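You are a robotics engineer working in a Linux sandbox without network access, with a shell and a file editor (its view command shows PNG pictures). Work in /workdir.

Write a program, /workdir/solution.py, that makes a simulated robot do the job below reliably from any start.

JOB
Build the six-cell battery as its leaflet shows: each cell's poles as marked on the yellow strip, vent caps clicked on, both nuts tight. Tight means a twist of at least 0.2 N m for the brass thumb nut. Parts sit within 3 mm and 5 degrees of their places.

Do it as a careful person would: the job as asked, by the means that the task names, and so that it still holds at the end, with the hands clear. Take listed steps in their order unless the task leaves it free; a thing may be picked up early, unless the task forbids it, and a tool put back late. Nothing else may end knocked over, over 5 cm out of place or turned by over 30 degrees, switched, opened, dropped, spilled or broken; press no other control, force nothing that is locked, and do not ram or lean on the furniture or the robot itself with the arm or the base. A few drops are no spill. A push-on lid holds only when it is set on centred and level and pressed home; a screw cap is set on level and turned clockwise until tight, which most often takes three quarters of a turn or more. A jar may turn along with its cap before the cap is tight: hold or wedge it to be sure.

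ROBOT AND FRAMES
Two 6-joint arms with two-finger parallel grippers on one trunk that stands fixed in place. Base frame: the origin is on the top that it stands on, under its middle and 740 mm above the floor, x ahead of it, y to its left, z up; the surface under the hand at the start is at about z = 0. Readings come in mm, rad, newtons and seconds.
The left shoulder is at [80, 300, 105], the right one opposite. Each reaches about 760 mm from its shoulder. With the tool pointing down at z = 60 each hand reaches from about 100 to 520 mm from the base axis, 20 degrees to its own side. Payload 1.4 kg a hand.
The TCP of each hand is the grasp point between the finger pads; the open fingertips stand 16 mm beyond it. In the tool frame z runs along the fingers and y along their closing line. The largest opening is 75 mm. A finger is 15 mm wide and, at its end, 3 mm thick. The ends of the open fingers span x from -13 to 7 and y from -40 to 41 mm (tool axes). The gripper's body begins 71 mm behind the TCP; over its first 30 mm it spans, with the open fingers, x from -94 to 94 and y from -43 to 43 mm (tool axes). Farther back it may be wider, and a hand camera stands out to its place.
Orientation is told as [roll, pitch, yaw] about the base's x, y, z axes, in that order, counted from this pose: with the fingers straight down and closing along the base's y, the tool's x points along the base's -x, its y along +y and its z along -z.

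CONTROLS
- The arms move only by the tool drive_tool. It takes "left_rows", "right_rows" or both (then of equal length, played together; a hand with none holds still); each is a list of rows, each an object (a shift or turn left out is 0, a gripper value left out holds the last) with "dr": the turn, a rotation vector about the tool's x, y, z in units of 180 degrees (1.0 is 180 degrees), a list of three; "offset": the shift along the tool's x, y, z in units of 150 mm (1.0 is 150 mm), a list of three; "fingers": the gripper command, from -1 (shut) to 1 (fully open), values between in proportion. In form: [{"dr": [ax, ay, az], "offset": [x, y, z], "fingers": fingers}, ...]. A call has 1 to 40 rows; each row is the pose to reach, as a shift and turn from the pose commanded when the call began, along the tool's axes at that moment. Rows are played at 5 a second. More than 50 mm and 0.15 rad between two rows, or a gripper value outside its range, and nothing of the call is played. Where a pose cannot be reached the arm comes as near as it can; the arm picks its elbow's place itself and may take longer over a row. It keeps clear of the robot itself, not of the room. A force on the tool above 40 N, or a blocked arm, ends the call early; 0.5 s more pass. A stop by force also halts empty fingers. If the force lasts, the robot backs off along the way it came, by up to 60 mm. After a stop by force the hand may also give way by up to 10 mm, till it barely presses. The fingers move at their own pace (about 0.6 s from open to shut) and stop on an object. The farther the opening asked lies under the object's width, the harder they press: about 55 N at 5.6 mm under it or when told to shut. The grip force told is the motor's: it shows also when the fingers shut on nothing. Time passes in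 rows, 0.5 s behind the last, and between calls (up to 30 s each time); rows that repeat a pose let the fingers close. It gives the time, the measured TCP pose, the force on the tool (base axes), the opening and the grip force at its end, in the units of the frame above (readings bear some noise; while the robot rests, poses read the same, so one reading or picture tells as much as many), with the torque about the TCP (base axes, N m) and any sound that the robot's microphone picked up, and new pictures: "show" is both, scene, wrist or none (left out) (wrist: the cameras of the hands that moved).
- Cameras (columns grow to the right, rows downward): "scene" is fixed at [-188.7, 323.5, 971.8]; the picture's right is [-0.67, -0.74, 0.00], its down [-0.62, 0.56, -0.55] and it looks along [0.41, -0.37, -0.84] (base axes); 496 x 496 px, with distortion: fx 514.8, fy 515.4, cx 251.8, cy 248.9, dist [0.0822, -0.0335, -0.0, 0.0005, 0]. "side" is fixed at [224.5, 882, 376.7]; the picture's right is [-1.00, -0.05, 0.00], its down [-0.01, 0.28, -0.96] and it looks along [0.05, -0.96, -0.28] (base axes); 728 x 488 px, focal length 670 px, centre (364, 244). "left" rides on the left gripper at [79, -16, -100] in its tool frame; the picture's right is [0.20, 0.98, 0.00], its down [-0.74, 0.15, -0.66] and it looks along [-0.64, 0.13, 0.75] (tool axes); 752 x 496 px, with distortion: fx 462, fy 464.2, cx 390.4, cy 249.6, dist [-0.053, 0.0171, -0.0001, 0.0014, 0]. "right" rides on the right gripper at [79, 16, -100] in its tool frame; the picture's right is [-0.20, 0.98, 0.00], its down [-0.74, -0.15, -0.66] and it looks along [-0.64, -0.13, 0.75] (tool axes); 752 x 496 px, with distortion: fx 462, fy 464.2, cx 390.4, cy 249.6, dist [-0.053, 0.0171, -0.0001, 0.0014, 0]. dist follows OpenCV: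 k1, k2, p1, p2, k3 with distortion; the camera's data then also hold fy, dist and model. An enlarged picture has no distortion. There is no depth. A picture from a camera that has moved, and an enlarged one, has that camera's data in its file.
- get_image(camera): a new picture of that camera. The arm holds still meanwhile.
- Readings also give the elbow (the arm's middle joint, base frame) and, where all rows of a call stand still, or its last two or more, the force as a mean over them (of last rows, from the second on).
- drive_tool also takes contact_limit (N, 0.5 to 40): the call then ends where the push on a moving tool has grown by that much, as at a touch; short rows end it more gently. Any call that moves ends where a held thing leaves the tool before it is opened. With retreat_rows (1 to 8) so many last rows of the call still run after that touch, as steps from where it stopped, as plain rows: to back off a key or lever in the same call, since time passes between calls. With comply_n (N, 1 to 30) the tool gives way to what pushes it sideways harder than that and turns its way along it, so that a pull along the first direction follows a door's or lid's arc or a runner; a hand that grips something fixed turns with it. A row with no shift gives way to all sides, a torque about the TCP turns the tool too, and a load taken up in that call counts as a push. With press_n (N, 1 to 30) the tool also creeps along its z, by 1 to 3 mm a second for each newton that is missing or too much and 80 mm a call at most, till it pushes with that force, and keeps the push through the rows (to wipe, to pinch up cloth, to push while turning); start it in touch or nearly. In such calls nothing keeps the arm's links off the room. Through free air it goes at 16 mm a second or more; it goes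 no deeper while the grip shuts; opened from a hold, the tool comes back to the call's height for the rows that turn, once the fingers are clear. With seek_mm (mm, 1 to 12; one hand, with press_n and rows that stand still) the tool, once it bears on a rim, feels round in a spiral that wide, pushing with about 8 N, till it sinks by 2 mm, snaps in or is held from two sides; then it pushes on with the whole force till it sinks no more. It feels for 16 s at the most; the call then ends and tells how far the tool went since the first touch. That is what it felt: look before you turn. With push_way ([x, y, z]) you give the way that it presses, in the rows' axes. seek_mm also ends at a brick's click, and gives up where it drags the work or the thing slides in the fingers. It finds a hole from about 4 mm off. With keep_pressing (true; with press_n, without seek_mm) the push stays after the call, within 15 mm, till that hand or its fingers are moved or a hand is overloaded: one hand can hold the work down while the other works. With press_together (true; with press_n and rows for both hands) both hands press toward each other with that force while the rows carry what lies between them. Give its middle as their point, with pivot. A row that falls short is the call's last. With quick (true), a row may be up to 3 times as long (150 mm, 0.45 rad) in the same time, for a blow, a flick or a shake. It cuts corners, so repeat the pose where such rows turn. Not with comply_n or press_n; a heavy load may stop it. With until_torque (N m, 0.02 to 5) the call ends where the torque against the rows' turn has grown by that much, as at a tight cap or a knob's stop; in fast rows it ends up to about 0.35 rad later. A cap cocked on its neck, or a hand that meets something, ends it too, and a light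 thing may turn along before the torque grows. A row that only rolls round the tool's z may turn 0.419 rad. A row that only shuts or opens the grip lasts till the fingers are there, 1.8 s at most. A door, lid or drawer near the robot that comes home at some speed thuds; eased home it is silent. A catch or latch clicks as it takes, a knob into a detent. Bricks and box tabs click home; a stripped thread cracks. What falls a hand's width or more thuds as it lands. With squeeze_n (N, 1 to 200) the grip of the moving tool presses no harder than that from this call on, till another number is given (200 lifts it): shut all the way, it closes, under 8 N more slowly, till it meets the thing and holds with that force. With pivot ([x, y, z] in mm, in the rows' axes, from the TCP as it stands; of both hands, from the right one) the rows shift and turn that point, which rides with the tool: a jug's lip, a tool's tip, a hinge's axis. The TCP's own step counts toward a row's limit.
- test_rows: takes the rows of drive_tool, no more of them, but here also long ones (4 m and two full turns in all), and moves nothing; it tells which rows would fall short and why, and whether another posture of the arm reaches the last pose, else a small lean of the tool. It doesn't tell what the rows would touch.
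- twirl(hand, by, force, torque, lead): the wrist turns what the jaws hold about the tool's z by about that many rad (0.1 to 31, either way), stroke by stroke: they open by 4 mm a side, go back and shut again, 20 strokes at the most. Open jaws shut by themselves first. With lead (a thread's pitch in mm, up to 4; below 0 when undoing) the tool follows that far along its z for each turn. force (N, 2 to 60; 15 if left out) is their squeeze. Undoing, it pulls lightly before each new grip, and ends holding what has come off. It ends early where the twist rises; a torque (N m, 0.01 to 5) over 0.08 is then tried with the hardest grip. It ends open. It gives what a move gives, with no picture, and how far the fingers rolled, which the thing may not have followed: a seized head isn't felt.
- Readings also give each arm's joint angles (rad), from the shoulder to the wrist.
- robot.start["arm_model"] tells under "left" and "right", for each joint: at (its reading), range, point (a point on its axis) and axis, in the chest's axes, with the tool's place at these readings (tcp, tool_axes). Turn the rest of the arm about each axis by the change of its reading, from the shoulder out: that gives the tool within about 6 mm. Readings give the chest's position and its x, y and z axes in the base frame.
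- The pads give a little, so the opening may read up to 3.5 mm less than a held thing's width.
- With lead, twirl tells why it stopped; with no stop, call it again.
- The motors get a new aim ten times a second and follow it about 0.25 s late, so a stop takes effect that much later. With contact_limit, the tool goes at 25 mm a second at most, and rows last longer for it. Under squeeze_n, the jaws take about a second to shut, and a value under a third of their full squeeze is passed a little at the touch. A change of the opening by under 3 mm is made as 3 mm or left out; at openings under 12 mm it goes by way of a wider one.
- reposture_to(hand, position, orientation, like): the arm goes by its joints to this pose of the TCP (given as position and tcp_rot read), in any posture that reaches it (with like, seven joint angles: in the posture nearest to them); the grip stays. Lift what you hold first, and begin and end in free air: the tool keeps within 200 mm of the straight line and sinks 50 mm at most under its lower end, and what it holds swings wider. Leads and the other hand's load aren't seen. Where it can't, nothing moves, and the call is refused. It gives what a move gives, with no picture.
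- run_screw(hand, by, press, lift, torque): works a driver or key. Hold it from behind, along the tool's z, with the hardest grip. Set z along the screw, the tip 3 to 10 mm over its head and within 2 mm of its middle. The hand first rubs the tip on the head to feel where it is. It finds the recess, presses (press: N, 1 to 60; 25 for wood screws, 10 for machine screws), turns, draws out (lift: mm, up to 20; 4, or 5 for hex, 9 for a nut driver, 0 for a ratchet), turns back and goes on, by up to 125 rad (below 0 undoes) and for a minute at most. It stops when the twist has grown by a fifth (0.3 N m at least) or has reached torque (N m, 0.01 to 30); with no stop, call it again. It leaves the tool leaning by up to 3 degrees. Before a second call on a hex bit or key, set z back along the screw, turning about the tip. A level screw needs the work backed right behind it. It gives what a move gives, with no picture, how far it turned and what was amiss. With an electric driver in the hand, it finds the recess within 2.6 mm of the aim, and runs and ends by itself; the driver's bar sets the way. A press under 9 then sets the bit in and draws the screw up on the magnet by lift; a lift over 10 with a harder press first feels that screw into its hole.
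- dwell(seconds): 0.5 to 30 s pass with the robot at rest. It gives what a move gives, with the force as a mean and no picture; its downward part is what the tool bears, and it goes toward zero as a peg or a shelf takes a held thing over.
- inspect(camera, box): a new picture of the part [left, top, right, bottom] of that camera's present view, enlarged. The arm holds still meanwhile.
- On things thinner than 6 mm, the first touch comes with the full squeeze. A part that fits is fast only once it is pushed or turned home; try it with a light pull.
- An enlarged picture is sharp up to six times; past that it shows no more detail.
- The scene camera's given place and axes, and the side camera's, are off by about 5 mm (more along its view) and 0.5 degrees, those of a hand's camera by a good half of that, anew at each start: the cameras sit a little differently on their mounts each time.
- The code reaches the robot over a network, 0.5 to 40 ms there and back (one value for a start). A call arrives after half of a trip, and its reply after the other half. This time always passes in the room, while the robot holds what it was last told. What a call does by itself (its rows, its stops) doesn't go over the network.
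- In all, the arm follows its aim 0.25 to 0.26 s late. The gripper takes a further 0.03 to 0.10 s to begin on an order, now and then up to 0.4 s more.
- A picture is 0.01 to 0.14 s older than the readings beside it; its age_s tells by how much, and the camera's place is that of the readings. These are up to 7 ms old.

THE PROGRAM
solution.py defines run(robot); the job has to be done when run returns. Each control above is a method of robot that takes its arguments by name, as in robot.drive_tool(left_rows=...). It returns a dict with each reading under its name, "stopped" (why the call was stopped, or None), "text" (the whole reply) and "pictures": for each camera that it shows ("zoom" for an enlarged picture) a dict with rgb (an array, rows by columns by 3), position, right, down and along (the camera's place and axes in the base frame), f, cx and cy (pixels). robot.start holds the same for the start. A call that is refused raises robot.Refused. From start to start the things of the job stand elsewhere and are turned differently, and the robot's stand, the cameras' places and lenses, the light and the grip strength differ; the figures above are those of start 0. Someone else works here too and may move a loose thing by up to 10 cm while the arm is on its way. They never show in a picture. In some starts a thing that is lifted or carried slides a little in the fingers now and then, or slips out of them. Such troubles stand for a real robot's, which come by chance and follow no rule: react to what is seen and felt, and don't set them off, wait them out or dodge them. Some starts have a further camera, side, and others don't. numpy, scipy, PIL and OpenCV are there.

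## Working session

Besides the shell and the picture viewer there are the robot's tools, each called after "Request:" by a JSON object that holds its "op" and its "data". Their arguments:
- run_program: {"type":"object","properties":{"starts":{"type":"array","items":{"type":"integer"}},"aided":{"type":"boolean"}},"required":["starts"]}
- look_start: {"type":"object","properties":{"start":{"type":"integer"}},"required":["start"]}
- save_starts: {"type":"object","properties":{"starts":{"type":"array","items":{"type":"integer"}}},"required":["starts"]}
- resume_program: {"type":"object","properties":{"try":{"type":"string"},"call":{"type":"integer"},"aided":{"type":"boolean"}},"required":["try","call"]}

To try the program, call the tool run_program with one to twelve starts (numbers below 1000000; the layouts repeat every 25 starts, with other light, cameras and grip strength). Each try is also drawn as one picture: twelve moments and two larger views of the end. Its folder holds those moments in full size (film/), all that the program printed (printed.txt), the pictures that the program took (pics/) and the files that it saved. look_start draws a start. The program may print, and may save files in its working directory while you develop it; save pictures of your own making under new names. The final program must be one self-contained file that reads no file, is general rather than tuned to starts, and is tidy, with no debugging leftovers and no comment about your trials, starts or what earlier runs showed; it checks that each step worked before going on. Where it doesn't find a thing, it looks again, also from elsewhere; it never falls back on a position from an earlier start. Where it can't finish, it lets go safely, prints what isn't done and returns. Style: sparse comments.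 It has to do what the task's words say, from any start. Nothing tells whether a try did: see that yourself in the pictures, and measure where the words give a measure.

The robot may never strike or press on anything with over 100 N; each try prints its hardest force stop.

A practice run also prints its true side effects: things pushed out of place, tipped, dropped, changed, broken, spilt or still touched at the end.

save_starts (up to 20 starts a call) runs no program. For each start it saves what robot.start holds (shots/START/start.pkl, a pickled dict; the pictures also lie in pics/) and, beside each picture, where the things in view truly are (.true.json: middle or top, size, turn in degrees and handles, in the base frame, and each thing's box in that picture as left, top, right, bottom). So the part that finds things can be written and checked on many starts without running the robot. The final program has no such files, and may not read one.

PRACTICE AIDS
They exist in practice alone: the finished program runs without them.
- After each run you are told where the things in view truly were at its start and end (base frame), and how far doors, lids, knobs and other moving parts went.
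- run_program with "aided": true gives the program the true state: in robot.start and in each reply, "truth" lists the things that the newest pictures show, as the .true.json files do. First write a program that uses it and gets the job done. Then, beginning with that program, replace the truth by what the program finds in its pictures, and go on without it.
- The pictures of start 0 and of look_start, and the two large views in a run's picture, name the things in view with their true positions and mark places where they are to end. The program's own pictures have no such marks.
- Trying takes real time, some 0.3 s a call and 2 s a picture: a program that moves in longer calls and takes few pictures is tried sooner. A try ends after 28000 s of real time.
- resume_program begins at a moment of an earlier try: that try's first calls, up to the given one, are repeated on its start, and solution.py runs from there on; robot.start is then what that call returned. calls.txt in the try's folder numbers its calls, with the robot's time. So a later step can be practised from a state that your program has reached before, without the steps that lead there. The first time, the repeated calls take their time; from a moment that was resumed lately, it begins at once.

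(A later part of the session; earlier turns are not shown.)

```bash
cd /workdir; cat src/90_job.py
```

```text
# ---------------------------------------------------------------- the job

def allow(mm, up, tilt, yaw):
    return np.array([mm, mm, up, tilt * DEG, tilt * DEG, yaw * DEG])


class Job:
    # How near a part must be over its place before it goes down.
    AIM = dict(cell=allow(1.2, 2.5, 1.5, 2), cap=allow(0.6, 1.5, 2.5, 30), link=allow(0.8, 1.5, 2.5, 2),
               cover=allow(0.8, 2, 1, 0.35), nut=allow(0.5, 1.5, 2, 30))

    # Where else to aim if it doesn't go in: mm along and across the line of sight, and degrees. For the rest, and for the cover.
    TRIES = ([(0, 0, 0), (1.5, 0, 0), (-1.5, 0, 0), (0, 1.2, 0), (0, -1.2, 0), (3, 0, 0), (-3, 0, 0)],
             [(0, 0, 0), (0, 0, 0), (0, 0, 0.7), (0, 0, -0.7), (2, 0, 0), (-2, 0, 0), (0, 2, 0), (0, -2, 0)])

    # Twists (N m) as read, with the joints' friction: from where a nut bears, and where it is well tight.
    SNUG, TIGHT = 0.18, 0.5

    def __init__(self, robot):
        self.rig = Rig(robot)
        self.world, self.space, self.belief = self.rig.world, self.rig.space, self.rig.belief
        self.planner, self.steps, self.rounds = Planner(self.rig), [], []
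        self.part, self.shaken, self.doubt, self.whole = None, False, False, set()

    def lay_out(self):
        """The leaflet's steps. The carrier's frame has the strip at -y and pocket 1 at -x."""
        rig, world = self.rig, self.world
        if not rig.explore(lambda: world.all('carrier')):
            raise Trouble('the carrier is not to be found')
        carrier = world.all('carrier')[0]
        for _ in range(3):
            side = int(world.strip < 0)
            if abs(world.strip) > 5 and (abs(world.marks[side]) > 2).sum() >= 3:
                break
            out = carrier.where()[:3, 1] * (2 * side - 1)
            marks = move(carrier.where(), np.outer(np.arange(6) - 2.5, PITCH * X) + 25 * Z) + 32 * out
            rig.view_from_above(rig.arms, marks, np.ones(6), out)
        if not world.strip:
            raise Trouble('the yellow strip was not seen')
        side = int(world.strip < 0)
        red_first = (world.marks[side] * (-1) ** np.arange(6)).sum() * (1 - 2 * side) >= 0
        carrier.become(carrier.guess() @ flat(0, 0, np.pi * side))
        pockets = [Place('cell', f'cell {i + 1}', carrier, flat((i - 2.5) * PITCH, 0, np.pi * ((i % 2 == 0) != red_first), FLOOR)) for i in range(6)]
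        caps = [Place('cap', f'vent cap {i + 1}', pocket, pose(LID * Z)) for i, pocket in enumerate(pockets)]
        links = [Place('link', f'link {i + 1}-{i + 2}', carrier, flat((i - 2) * PITCH, POST * (-1) ** i, 0, FLOOR + COLLAR), pockets[i:i + 2])
                 for i in range(5)]
        cover = Place('cover', 'the cover', carrier, pose(COVER_SEAT * Z))
        nuts = [Place('nut', f'thumb nut {i + 1}', carrier, pose((x, 0, NUT_SEAT + THREAD_START))) for i, x in enumerate((-STUD, STUD))]
        self.steps = [pockets[::2], pockets[1::2], caps, links[::2], links[1::2], [cover], nuts]
        # One nut run home alone would tip the cover, so the other is brought down to it first.
        self.rounds = [(nuts[0], 0.6), (nuts[1], None), (nuts[0], None), (nuts[1], None)]

    def line(self, arm, T, grasp, rises):
        Q, leans = arm.column(T[None], grasp[None], np.asarray(rises, float))
        if np.isinf(leans).any():
            raise Trouble(f'out of the {arm.name} arm\'s reach')
        return Q[0]

    def rise(self, arm, T, height, speed=0.6):
        """Straight up from here, or leaning about T where reach runs out, as far as the robot's own body allows."""
        Q, leans = arm.column(T[None], (inv(T) @ arm.where())[None], np.linspace(0, height, 12)[1:])
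        Q = np.vstack([arm.q, Q[np.isfinite(leans)]])
        gaps = arm.own_gaps(Q, arm.width)
        Q = Q[1:np.argmin(np.r_[gaps > min(gaps[0], 0) - 4, False])]
        if len(Q):
            self.rig.glide(arm, Q, speed)

    def sight(self, arm, T, grasp, height, point):
        """Takes the hand over T, set back as far as its camera needs to have the point in view."""
        back, shares, shifts = unit((T @ grasp)[:3, 0] * (1, 1, 0)), np.array([1, 0.8, 0.6]), (-50, -25, 0, 25, 50, 80, 120)
        ways, frame = np.array(list(itertools.product(shifts, shares))), self.rig.frames[arm.name]
        Q, leans = arm.column(np.array([pose(k * back) @ T for k in shifts]), grasp, shares * height)
        Q, leans = Q.reshape(-1, 6), leans.ravel()
        eyes = arm.where(Q) @ arm.mount.T
        P = ((point - eyes[:, :3, 3])[:, None] @ eyes[:, :3, :3])[:, 0]
        gaps = self.space.gaps(arm, Q, max(arm.opening, arm.width * bool(arm.held)), arm.held and move(arm.held.T, arm.held.shape.bulk))
        cost = 30 * np.maximum(-0.3 - P[:, 1] / P[:, 2], 0) + abs(ways) @ (0.01, -3) + 30 * np.exp(-gaps.min(1) / 4) + leans
        if not arm.held:
            cost += 6 * (frame.at(frame.clear, frame.pixels(P[:, None] + np.outer((-7, 0, 7), X))) == 0).mean(1)
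        cost[leans > (22 * DEG if arm.held and arm.held.kind == 'cell' else 1)] += 50
        self.rig.travel(arm, Q[cost.argmin()])

    def take(self, arm, part, later):
        rig, grips, kind = self.rig, self.planner.grips(part), part.kind
        rises, choice = self.planner.rises(kind, self.planner.sunk(part)), None
        for attempt in range(5):
            costs = self.planner.at_part(arm, part) + later
            if choice is not None and costs[choice] < costs.min() + 2 and part.fit and norm(part.where()[:3, 3] - T[:3, 3]) < 15:
                break
            choice = np.unravel_index(costs.argmin(), costs.shape)
            if np.isinf(costs[choice]):
                raise Trouble(f'no way to take the {kind} as it now lies')
            turned, grasp, width = grips.turns[choice[0]], grips.poses[choice[1]], grips.widths[choice[1]]
            T, arm.opening = part.where() @ turned, min(width + 22, 75)
            self.sight(arm, T, grasp, rises[2] + 45 - 15 * (attempt % 2), move(T, part.shape.key))
            rig.look(arm, part)
            if part.lost or self.planner.grips(part) is not grips:
                raise Trouble(f'the {kind} does not lie as it did')
        else:
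            if not part.fit and (part.sightings < 4 or part.failures > 1):
                self.world.forget(part)
            raise Trouble(f'the {kind} was not seen well')
        Q = self.line(arm, part.where() @ turned, grasp, rises)
        spares = np.array([22, 16, 11, self.planner.spare][3 * (grips is ASKEW[kind]):])
        spares = spares[(lowest_tip(part.where() @ turned @ grasp, width + spares) > 1) | (spares == spares[-1])]
        gaps = np.array([self.space.gaps(arm, Q, width + spare, skip=part).min(0) for spare in spares])
        own, gaps = gaps[:, 0], gaps[:, 2:].min(1)
        spare = spares[np.argmax(np.minimum(gaps, spares / 2) + 2 * np.minimum(own, 5) + 0.01 * spares)]
        arm.opening, room = min(width + spare, 75), np.clip(min(gaps[spares == spare][0], spare / 2) / 3, 1, 2.5)
        rig.travel(arm, Q[2], 0.6)
        if part not in rig.look(arm, part, most=4, seek=False) and (part.lost or part.failures < 2):
            raise Trouble(f'the {kind} is not under the hand')
        T = part.where() @ turned
        rig.settle(arm, pose(rises[2] * Z) @ T @ grasp, grips.pad, allow(room, 5, 4, 4), 5)
        rig.glide(arm, self.line(arm, T, grasp, rises[1::-1]), 0.3)
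        if not rig.settle(arm, T @ grasp, grips.pad, allow(1.8, 1.3, 3, 3 if kind != 'cover' else 1.5) * (1, 1, 1, 1, 1, 9 if len(grips.turns) > 2 and not part.fallen() else 1), 6):
            if norm(move(arm.where(), grips.pad) - move(T @ grasp, grips.pad)) > 4:
                raise Trouble(f'the fingers did not get round the {kind}')
        rig.shut(arm, 12 if grips.shorts[choice[1]] else 200)
        if not -4.5 - 6 * (grips is ASKEW[kind]) < arm.width - width < 2.5:
            raise Trouble(f'the fingers missed the {kind}')
        self.hold(arm, part)
        if grips.shorts[choice[1]]:
            self.draw_out(arm, part)
        self.rise(arm, part.where(), grips.top)
        rig.look(arm, part, most=3)

    def draw_out(self, arm, part):
        """Draws a part that could only be pinched by its rim back to where the fingers get round it."""
        back = -unit(arm.where()[:3, 2] * (1, 1, 0))
        Q, room = arm.solve(np.array([pose(k * back + 3 * Z) for k in range(0, 41, 4)]) @ arm.where())
        Q = Q[:1 + np.argmin(np.r_[(room > 0.03) & (self.space.gaps(arm, Q, arm.width)[:, 2:].min(1) > 1), False][1:])]
        self.rig.glide(arm, np.vstack([Q, arm.solve(pose(-2.5 * Z) @ arm.where(Q[-1]))[0]]), 0.2, False)
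        self.let_go(arm, None)
        part.restart(flat(*part.T[:2, 3]), np.zeros((6, 6)))
        part.loosen(part.resting(5, 4))

    def hold(self, arm, part):
        """The part now rides with the hand, squared and centred between the fingers."""
        floor = self.world.floor
        floor.votes[floor.near(part, 15) & (not self.planner.sunk(part))] = 2
        part.pass_to(arm)
        arm.held, arm.gripped = part, arm.width
        self.unsettle(part, *(2, 8) if self.planner.askew else (1, 2))
        pinch = part.shape.key[2] * Z
        across = part.T[1, :3]
        axes = [Z] if len(GRIPS[part.kind].turns) > 2 and abs(across[2]) < 0.7 else np.delete(np.eye(3), abs(across).argmax(), 0)
        rows = [np.r_[across, np.cross(pinch, across)]] + [np.r_[0, 0, 0, np.cross(axis, across)] for axis in axes]
        misses = np.r_[-move(part.T, pinch)[1], -(axes @ across)]
        self.belief.measure(Guess(None, rows @ part.A), misses, [0.3, 0.01, 0.01][:len(rows)])

    def unsettle(self, part, mm, deg):
        A = adjoint(pose(part.shape.key[2] * Z))
        part.loosen(A @ spread(mm, deg) @ A.T)

    def offset(self, part, seat):
        """How far a part is from its seat: sideways and upward (mm), tilt and turn (degrees)."""
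        T = inv(seat) @ part.where()
        count = len(GRIPS[part.kind].turns)
        return norm(T[:2, 3]), T[2, 3], lean(T) / DEG, abs(wrap(yaw_of(T) * count)) / count / DEG * (count < 3)

    def watch(self, arm, part, place):
        """Looks at a part and at what it goes onto."""
        near = [p.part for p in place.pockets] + [place.base()] * (place.base() is not None)
        good = self.rig.look(arm, part, *near, most=3 + len(near), seek=False)
        if part.kind == 'nut' and place.holder and part is arm.held:
            self.rig.overlook(move(place.where(), [0 * Z]), part, place.base(), detail=2.6, seek=False)
        placed = lambda: any(t.kind == 'carrier' or isinstance(t.holder, Thing) for t in good)
        if place.holder and (part.kind == 'cover' or not placed()):
            carrier = self.steps[0][0].holder
            good += self.rig.overlook(move(carrier.where(), carrier.shape.bulk), part, carrier, detail=1.3, seek=False)
            if carrier.lost or not (placed() or part.kind == 'cover'):
                raise Trouble(f'the place of {place.name} is not where it was')
        return part in good

    def put(self, arm, places):
        rig, part = self.rig, arm.held
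        kind, grips = part.kind, GRIPS[part.kind]
        costs = {place: self.planner.at_place(arm, place, part)[:, 0] for place in places}
        place = min(costs, key=lambda p: costs[p].min())
        steep = kind == 'cap' and place.holder and max(part.moves, part.failures) < 2 and abs(part.T[2, 2]) < np.cos(46 * DEG)
        if np.isinf(costs[place].min()) or steep:
            return self.set_down(arm)
        turned, rises = grips.turns[costs[place].argmin()], self.planner.rises(kind, place.entry)
        seat = lambda: place.where() @ turned
        line = lambda heights: self.line(arm, seat(), inv(part.T), heights)
        self.unsettle(part, 0.3, 0.7)
        aside = 70 * seat()[:3, 1] * np.sign(seat()[:3, 1] @ (arm.chain.base - seat()[:3, 3])) * (kind == 'cover' and place.entry > 0)
        self.sight(arm, pose(aside) @ seat(), inv(part.T), rises[-1], move(seat(), place.entry * Z))
        rig.look(arm, part, place.base())
        rig.travel(arm, line(rises)[-1], then=line(np.linspace(rises[-1], place.entry + 8, 8)), speed=0.6)
        self.watch(arm, part, place)
        if place.holder is None:
            rig.glide(arm, line([3, -1]), 0.15, False)
            if self.offset(part, seat())[1] > 7:
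                self.planner.barred.append(seat()[:3, 3])
                raise Trouble(f'something keeps the {kind} off the table')
        else:
            ahead = unit((part.where() - arm.camera().T)[:3, 3] * (1, 1, 0))
            for along, across, twist in self.TRIES[kind == 'cover']:
                shift = pose(along * ahead + across * np.cross(Z, ahead))
                if self.insert(arm, part, place, lambda: shift @ seat() @ flat(0, 0, twist * DEG)):
                    break
                rig.glide(arm, line(np.linspace(self.offset(part, seat())[1], place.entry + 6, 5)[1:]), 0.2)
                self.watch(arm, part, place)
            else:
                part.failures += part.failures % 3 == 0
                raise Trouble(f'{place.name} does not go in')
            self.seated(part, place, seat())
        self.let_go(arm, place.base())
        self.check(arm, part, place, turned)

    def insert(self, arm, part, place, seat):
        rig, within, entry = self.rig, self.AIM[part.kind], place.entry
        height = lambda: self.offset(part, seat())[1]
        drop = np.eye(6)[1] / (norm(seat()[:2, 3] - arm.chain.base[:2]) - arm.chain.OUT)
        for attempt in range(4):
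            hover = arm.where(self.line(arm, seat(), inv(part.T), [entry - 1])[0] - 4.5 * drop)
            if attempt and rig.settle(arm, hover, part.T[:3, 3], within, 0):
                break
            rig.settle(arm, hover, part.T[:3, 3], within)
            self.watch(arm, part, place)
            if self.offset(part, seat())[0] > 20:
                break
        if self.offset(part, seat())[0] > 5:
            raise Trouble(f'{place.name} cannot be brought over its place')
        rig.drive(arm, arm.commands(arm.q + np.linspace(0, height() - entry + 6, 7)[[1, 2, 3, 4, 5, 6, 6], None] * drop))
        for force in (4, 7):
            if height() > entry - 3.5:
                self.press(arm, part, force)
        if part.kind == 'nut':
            return self.start_thread(arm, part, height)
        if height() > entry - 3:
            return False
        if part.kind == 'cap':
            return self.snap(arm, part, height)
        rig.glide(arm, self.line(arm, seat(), inv(part.T), np.linspace(height(), -1.5, 4)[1:]), 0.15, False)
        self.unsettle(part, 0.7, 1.5)
        place.base().loosen(place.base().resting(0.7, 0.3))
        self.watch(arm, part, place)
        _, up, tilt, _ = self.offset(part, seat())
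        return up < 3.5 + 0.4 * tilt * (part.kind == 'cover') and tilt < (11 if part.kind == 'cover' else 7)

    def press(self, arm, part, force):
        self.rig.drive(arm, [arm.q + arm.sag(arm.q) + arm.strain(arm.q, -force * Z, part.T[:3, 3])] * 2)

    def snap(self, arm, part, height):
        for force in range(8, 33, 4):
            self.press(arm, part, force)
            snapped = 'snap' in self.rig.heard
            if snapped or height() < -5:
                break
        self.press(arm, part, 0)
        return snapped

    def twist(self, arm, Q, push, speed):
        Q = arm.paced(Q, speed)
        Q = np.vstack([Q, Q[-1]])
        self.rig.drive(arm, arm.commands(Q) + [arm.strain(q, -push * Z, GRIPS['nut'].pad) for q in Q])

    def start_thread(self, arm, nut, height):
        """Turns the nut to and fro under a light push till it has dropped over the stud's tip."""
        for _ in range(2):
            T = pose(nut.where()[:3, 3])
            Q, free = (a[len(a) // 2:] for a in self.planner.sweep(arm, T, inv(T) @ arm.where(), nut))
            path = Q[:1 + np.argmin(np.r_[free[1:23], 0])]
            self.twist(arm, path, 3, 0.5)
            if height() < 5:
                break
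            self.twist(arm, path[::-1], 3, 0.5)
            if height() >= 5:
                break
        return height() < 5

    def seated(self, part, place, seat):
        """A part that has gone home shows where it was in the hand, which betters the aim with the next one."""
        base = place.base().guess()
        off = (base @ (inv(base.T) @ seat)).inv() @ part.guess()
        self.belief.measure(Guess(None, off.A[:2]), -nudge_of(off.T)[:2], [0.6, 0.6])

    def let_go(self, arm, holder):
        rig, part = self.rig, arm.held
        T = part.where()
        spares = np.array([14, 10, 7, 5])
        gaps = np.array([self.space.gaps(arm, arm.q, arm.gripped + spare + 1.5)[0, 4:].min() for spare in spares])
        part.pass_to(holder)
        arm.held = None
        rig.release(arm, arm.gripped + 1.5 + spares[np.argmax(np.minimum(gaps, spares / 2))])
        self.rise(arm, T, GRIPS[part.kind].clear + 15, 0.3)

    def sits(self, part, place, play=1.0):
        seats = place.where() @ GRIPS[part.kind].turns[:2]
        side, up, tilt, turn = min((self.offset(part, seat) for seat in seats), key=lambda off: off[3])
        return side < 2 * play and abs(up) < (5 if part.kind == 'nut' else 1.6 * play) and max(tilt, turn) < 3.3 * play

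    def check(self, arm, part, place, turned):
        """Makes sure that a part that was let go sits as it should, by a second look from elsewhere if need be."""
        rig, grips, seat = self.rig, GRIPS[part.kind], place.where() @ turned
        if place.holder is None:
            part.restart(place.rest, np.zeros((6, 6)))
            part.loosen(part.resting(3 + 20 * lean(inv(place.T) @ place.rest), 4))
            part.moves += 1
            self.rise(arm, seat, grips.top - grips.clear - 15)
            return rig.look(arm, part)
        home, doubt = inv(part.holder.where()) @ seat, spread((1.2, 1.2, 3.5 if part.kind == 'nut' else 1.2), 2)
        place.part = part
        for look in range(5):
            part.restart(home, doubt * (1, 1, 1, 9, 9)[look])
            if look > 1:
                rig.view_from_above([arm], move(seat, part.shape.bulk), np.ones(len(part.shape.bulk)), wanted=[part])
            seen = bool(part.fit) if look > 1 else self.watch(arm, part, place)
            if not look:
                self.rise(arm, seat, grips.top - grips.clear - 15)
            if seen and self.sits(part, place, 1 + 0.1 * look):
                return
            if part.kind == 'cap' and look:
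                return part.restart(home, doubt / 9)
            if seen and look > 2:
                break
        place.part = None
        if seen:
            part.pass_to(None)
        else:
            self.world.forget(part)
        raise Trouble(f'{place.name} does not sit right')

    def set_down(self, arm):
        places = [place for places in self.steps for place in places if place.kind == arm.held.kind and not place.part]
        spot = self.loosely(lambda: self.planner.relay(arm, arm.held, 0, self.planner.ends(places)))[1]
        if spot is None:
            raise Trouble(f'no spot to set the {arm.held.kind} down on')
        self.put(arm, [spot])

    def loosely(self, plan):
        """The best plan with the usual room for the fingers; if that is poor, with less room or with the hand askew."""
        ways = []
        for manner in ((8.0, False, 0), (4.0, False, 8), (6.0, True, 12), (1.0, False, 40), (1.0, True, 44)):
            if ways and min(ways)[0] < manner[2] + 14:
                break
            self.planner.spare, self.planner.askew = manner[:2]
            way = plan()
            ways.append((way[0] + manner[2], manner, way))
        _, (self.planner.spare, self.planner.askew, _), way = min(ways)
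        return way

    def torque(self, arm, nut):
        """The twist (N m) with which the nut resists a clockwise turn, the joints' friction included."""
        return arm.torque[2] + np.cross(arm.where()[:3, 3] - nut.where()[:3, 3], arm.force)[2] / 1000

    def wring(self, arm, nut, path, torque, near):
        """One stroke, in shorter steps near the seat and in the hardest grip once the nut bears. Returns its last twist."""
        at, end, firm = 0, len(path) - 1, torque > self.SNUG
        self.rig.shut(arm, 200 if firm else 25)
        if not 22 < arm.width < 27.5:
            raise Trouble('the fingers missed a nut')
        last = 0
        while at < end:
            degrees = np.clip((0.9 - last) / 0.2, 1, 4) if firm else 30 if near else 360
            to = min(at + degrees / 5, end)
            Q = between(np.linspace(at, to, 2 + int(to - at)), np.arange(end + 1), path)
            if firm:
                self.rig.drive(arm, arm.commands(Q)[[-1, -1]])
            else:
                self.twist(arm, Q[1:], 1, 0.9)
            at, before, last = to, last, self.torque(arm, nut)
            torque = min((before + last) / 2, last) if firm else min(last, self.TIGHT)
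            if torque > self.TIGHT:
                break
            if torque > self.SNUG and not firm and at < end:
                self.rig.shut(arm)
                firm = True
        self.rig.release(arm, NUT_OPENING)
        if torque <= self.TIGHT:
            self.rig.glide(arm, path[::-1])
        nut.T = nut.T @ pose(-THREAD_PITCH * at / 72 * Z)
        nut.loosen(spread((0, 0, 0.3), 0))
        return torque

    def screw(self, place, level=None):
        """Runs a nut down, stroke by stroke, to that height over the level cover; or else till it is tight."""
        rig, nut, cover = self.rig, place.part, self.steps[-2][0].part
        self.part, height = nut, lambda: nut.T[2, 3] - NUT_SEAT
        nut.restart(pose((place.T[0, 3], 0, nut.T[2, 3])), spread((0.2, 0.2, 1), 0.3))
        arm, poses = self.planner.stroke(nut, place.where() @ pose(-THREAD_START * Z))
        arm.opening = NUT_OPENING
        self.sight(arm, nut.where(), poses[0], 60, nut.where()[:3, 3])
        rig.look(arm, nut, place.base())
        rig.travel(arm, self.line(arm, nut.where(), poses[0], [17])[0], 0.6)
        if not self.watch(arm, nut, place):
            raise Trouble(f'{place.name} is not under the hand')
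        rig.glide(arm, self.line(arm, nut.where(), poses[0], [8, 0]), 0.3)
        torque = self.TIGHT * place.tight
        for _ in range(6 + 900 // len(poses)):
            cover.loosen(spread(0.15, 0.05))
            self.watch(arm, nut, place)
            if level is not None and height() < level + 2 * (torque > self.SNUG):
                break
            rig.settle(arm, nut.where() @ poses[0], GRIPS['nut'].pad, allow(2, 1.5, 3, 6), 3)
            torque = self.wring(arm, nut, arm.solve(nut.where() @ poses)[0], torque, height() < 1.5 or torque > self.SNUG)
            place.tight = torque > self.TIGHT
            if place.tight:
                break
        else:
            raise Trouble(f'{place.name} does not run down')
        self.rise(arm, nut.where(), 50, 0.4)

    def audit(self):
        """Opens again each place whose part has been knocked off it. Returns whether there was one."""
        rig, carrier = self.rig, self.steps[0][0].holder
        places = [place for places in self.steps[3:] for place in places if place.part]
        places = [place for place in places if place.kind == places[-1].kind]
        if places:
            rig.overlook(move(carrier.where(), carrier.shape.bulk), *(place.part for place in places), detail=1.4, seek=False)
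        for place in places:
            part = place.part
            part.misses = min(part.misses, 1)
            for _ in range(3):
                if part.misses in (1, 2):
                    part.loosen(spread(0.7, 1))
                    rig.view_from_above(rig.arms, move(part.where(), part.shape.bulk), np.ones(len(part.shape.bulk)), wanted=[part])
            if part.misses > 2:
                place.part, place.tight = None, False
                self.world.forget(part)
        self.doubt = False
        return not all(place.part for place in places)

    def advance(self):
        """Makes one move toward the first step that isn't done."""
        rig, world, carrier = self.rig, self.world, self.steps[0][0].holder
        places = next((left for places in self.steps if (left := [place for place in places if not place.part])), None)
        if carrier.lost:
            rig.overlook(world.floor.grid[world.floor.near(carrier, 100)])
        for arm in rig.arms:
            if arm.held:
                due = places and places[0].kind == arm.held.kind and not carrier.lost
                return self.put(arm, places) if due and arm.held.failures % 3 < 2 else self.set_down(arm)
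        if not carrier.lost and (self.doubt or places and places[0].kind == 'cover') and self.audit():
            return
        if not places:
            self.screw(*self.rounds[0])
            return self.rounds.pop(0)
        kind = places[0].kind
        if not rig.explore(lambda: world.loose(kind) and not carrier.lost):
            raise Trouble(f'no {"carrier" if carrier.lost else kind} is to be found')
        astray = [part for part in world.loose(kind) if self.planner.sunk(part) and part.failures < 3]
        cost, arm, part, targets, later = self.loosely(lambda: self.planner.choose(astray or world.loose(kind), places))
        if np.isinf(cost):
            for part in world.loose(kind):
                part.failures += 1
                rig.view_from_above(rig.arms, move(part.where(), part.shape.bulk), np.ones(len(part.shape.bulk)), wanted=[part])
            rig.explore(lambda: kind not in world.missing(), 4)
            raise Trouble(f'no {kind} can be brought to its place')
        self.part, self.whole = part, set(FALLEN) - set(world.missing())
        self.take(arm, part, later)
        if arm.held:
            self.put(arm, targets)

    def recover(self):
        """Gets a working hand clear, and finds out how things stand."""
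        rig, world, drop = self.rig, self.world, None
        for arm in rig.arms:
            if arm.held and arm.width < arm.gripped - 4:
                drop = arm.held.middle()
                world.forget(arm.held)
                arm.held = None
            if not arm.held and not arm.opening:
                rig.release(arm, max(arm.width + 12, 40 * (drop is not None)))
            if abs(arm.q - arm.rest).max() > 0.1:
                T = arm.held.where() if arm.held else arm.where()
                self.rise(arm, T, np.clip(170 - T[2, 3], 10, 70), 0.4)
                rig.look(arm, arm.held)
        if drop is not None:
            P = world.floor.grid[::2, ::2][norm(world.floor.grid[::2, ::2, :2] - drop[:2]) < 130] + 20 * Z
            for _ in range(2):
                rig.view_from_above(rig.arms, P, np.exp(-(norm(P[:, :2] - drop[:2]) / 90) ** 2))
        rig.explore(lambda: not self.whole & set(world.missing()), 12)
        self.shaken, self.doubt, self.whole = False, True, self.whole - set(world.missing())

    def insist(self, step, patience):
        """Repeats a step till it goes through."""
        for left in range(patience, -1, -1):
            try:
                if self.shaken:
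                    self.recover()
                return step()
            except Trouble as trouble:
                self.shaken = True
                if not left:
                    raise
                print('Trying again:', trouble)
                if self.part:
                    self.part.failures += 1

    def build(self):
        if not self.steps:
            self.insist(self.rig.survey, 3)
            self.insist(self.lay_out, 3)
        for _ in range(80):
            if self.rounds:
                self.insist(self.advance, 9)

    def clear(self, arm):
        if arm.held:
            self.set_down(arm)
        self.rig.travel(arm, PARK)

    def finish(self):
        """Sets down what is still held, takes the hands away, and tells what isn't done."""
        for arm in sorted(self.rig.arms, key=lambda arm: not arm.held):
            try:
                self.insist(lambda: self.clear(arm), 3)
            except Trouble as trouble:
                print(f'The {arm.name} hand is not back at rest:', trouble)
        undone = [f'{place.name} is not in place' for places in self.steps for place in places if not place.part]
        undone += [f'{place.name} is not tight' for places in self.steps[-1:] for place in places if not place.tight]
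        print('Not done: ' + ('; '.join(undone) or 'the whole job') if undone or not self.steps else 'The battery is built.')


def run(robot):
    job = Job(robot)
    try:
        job.build()
    except Trouble as trouble:
        print('Giving up:', trouble)
    job.finish()
```

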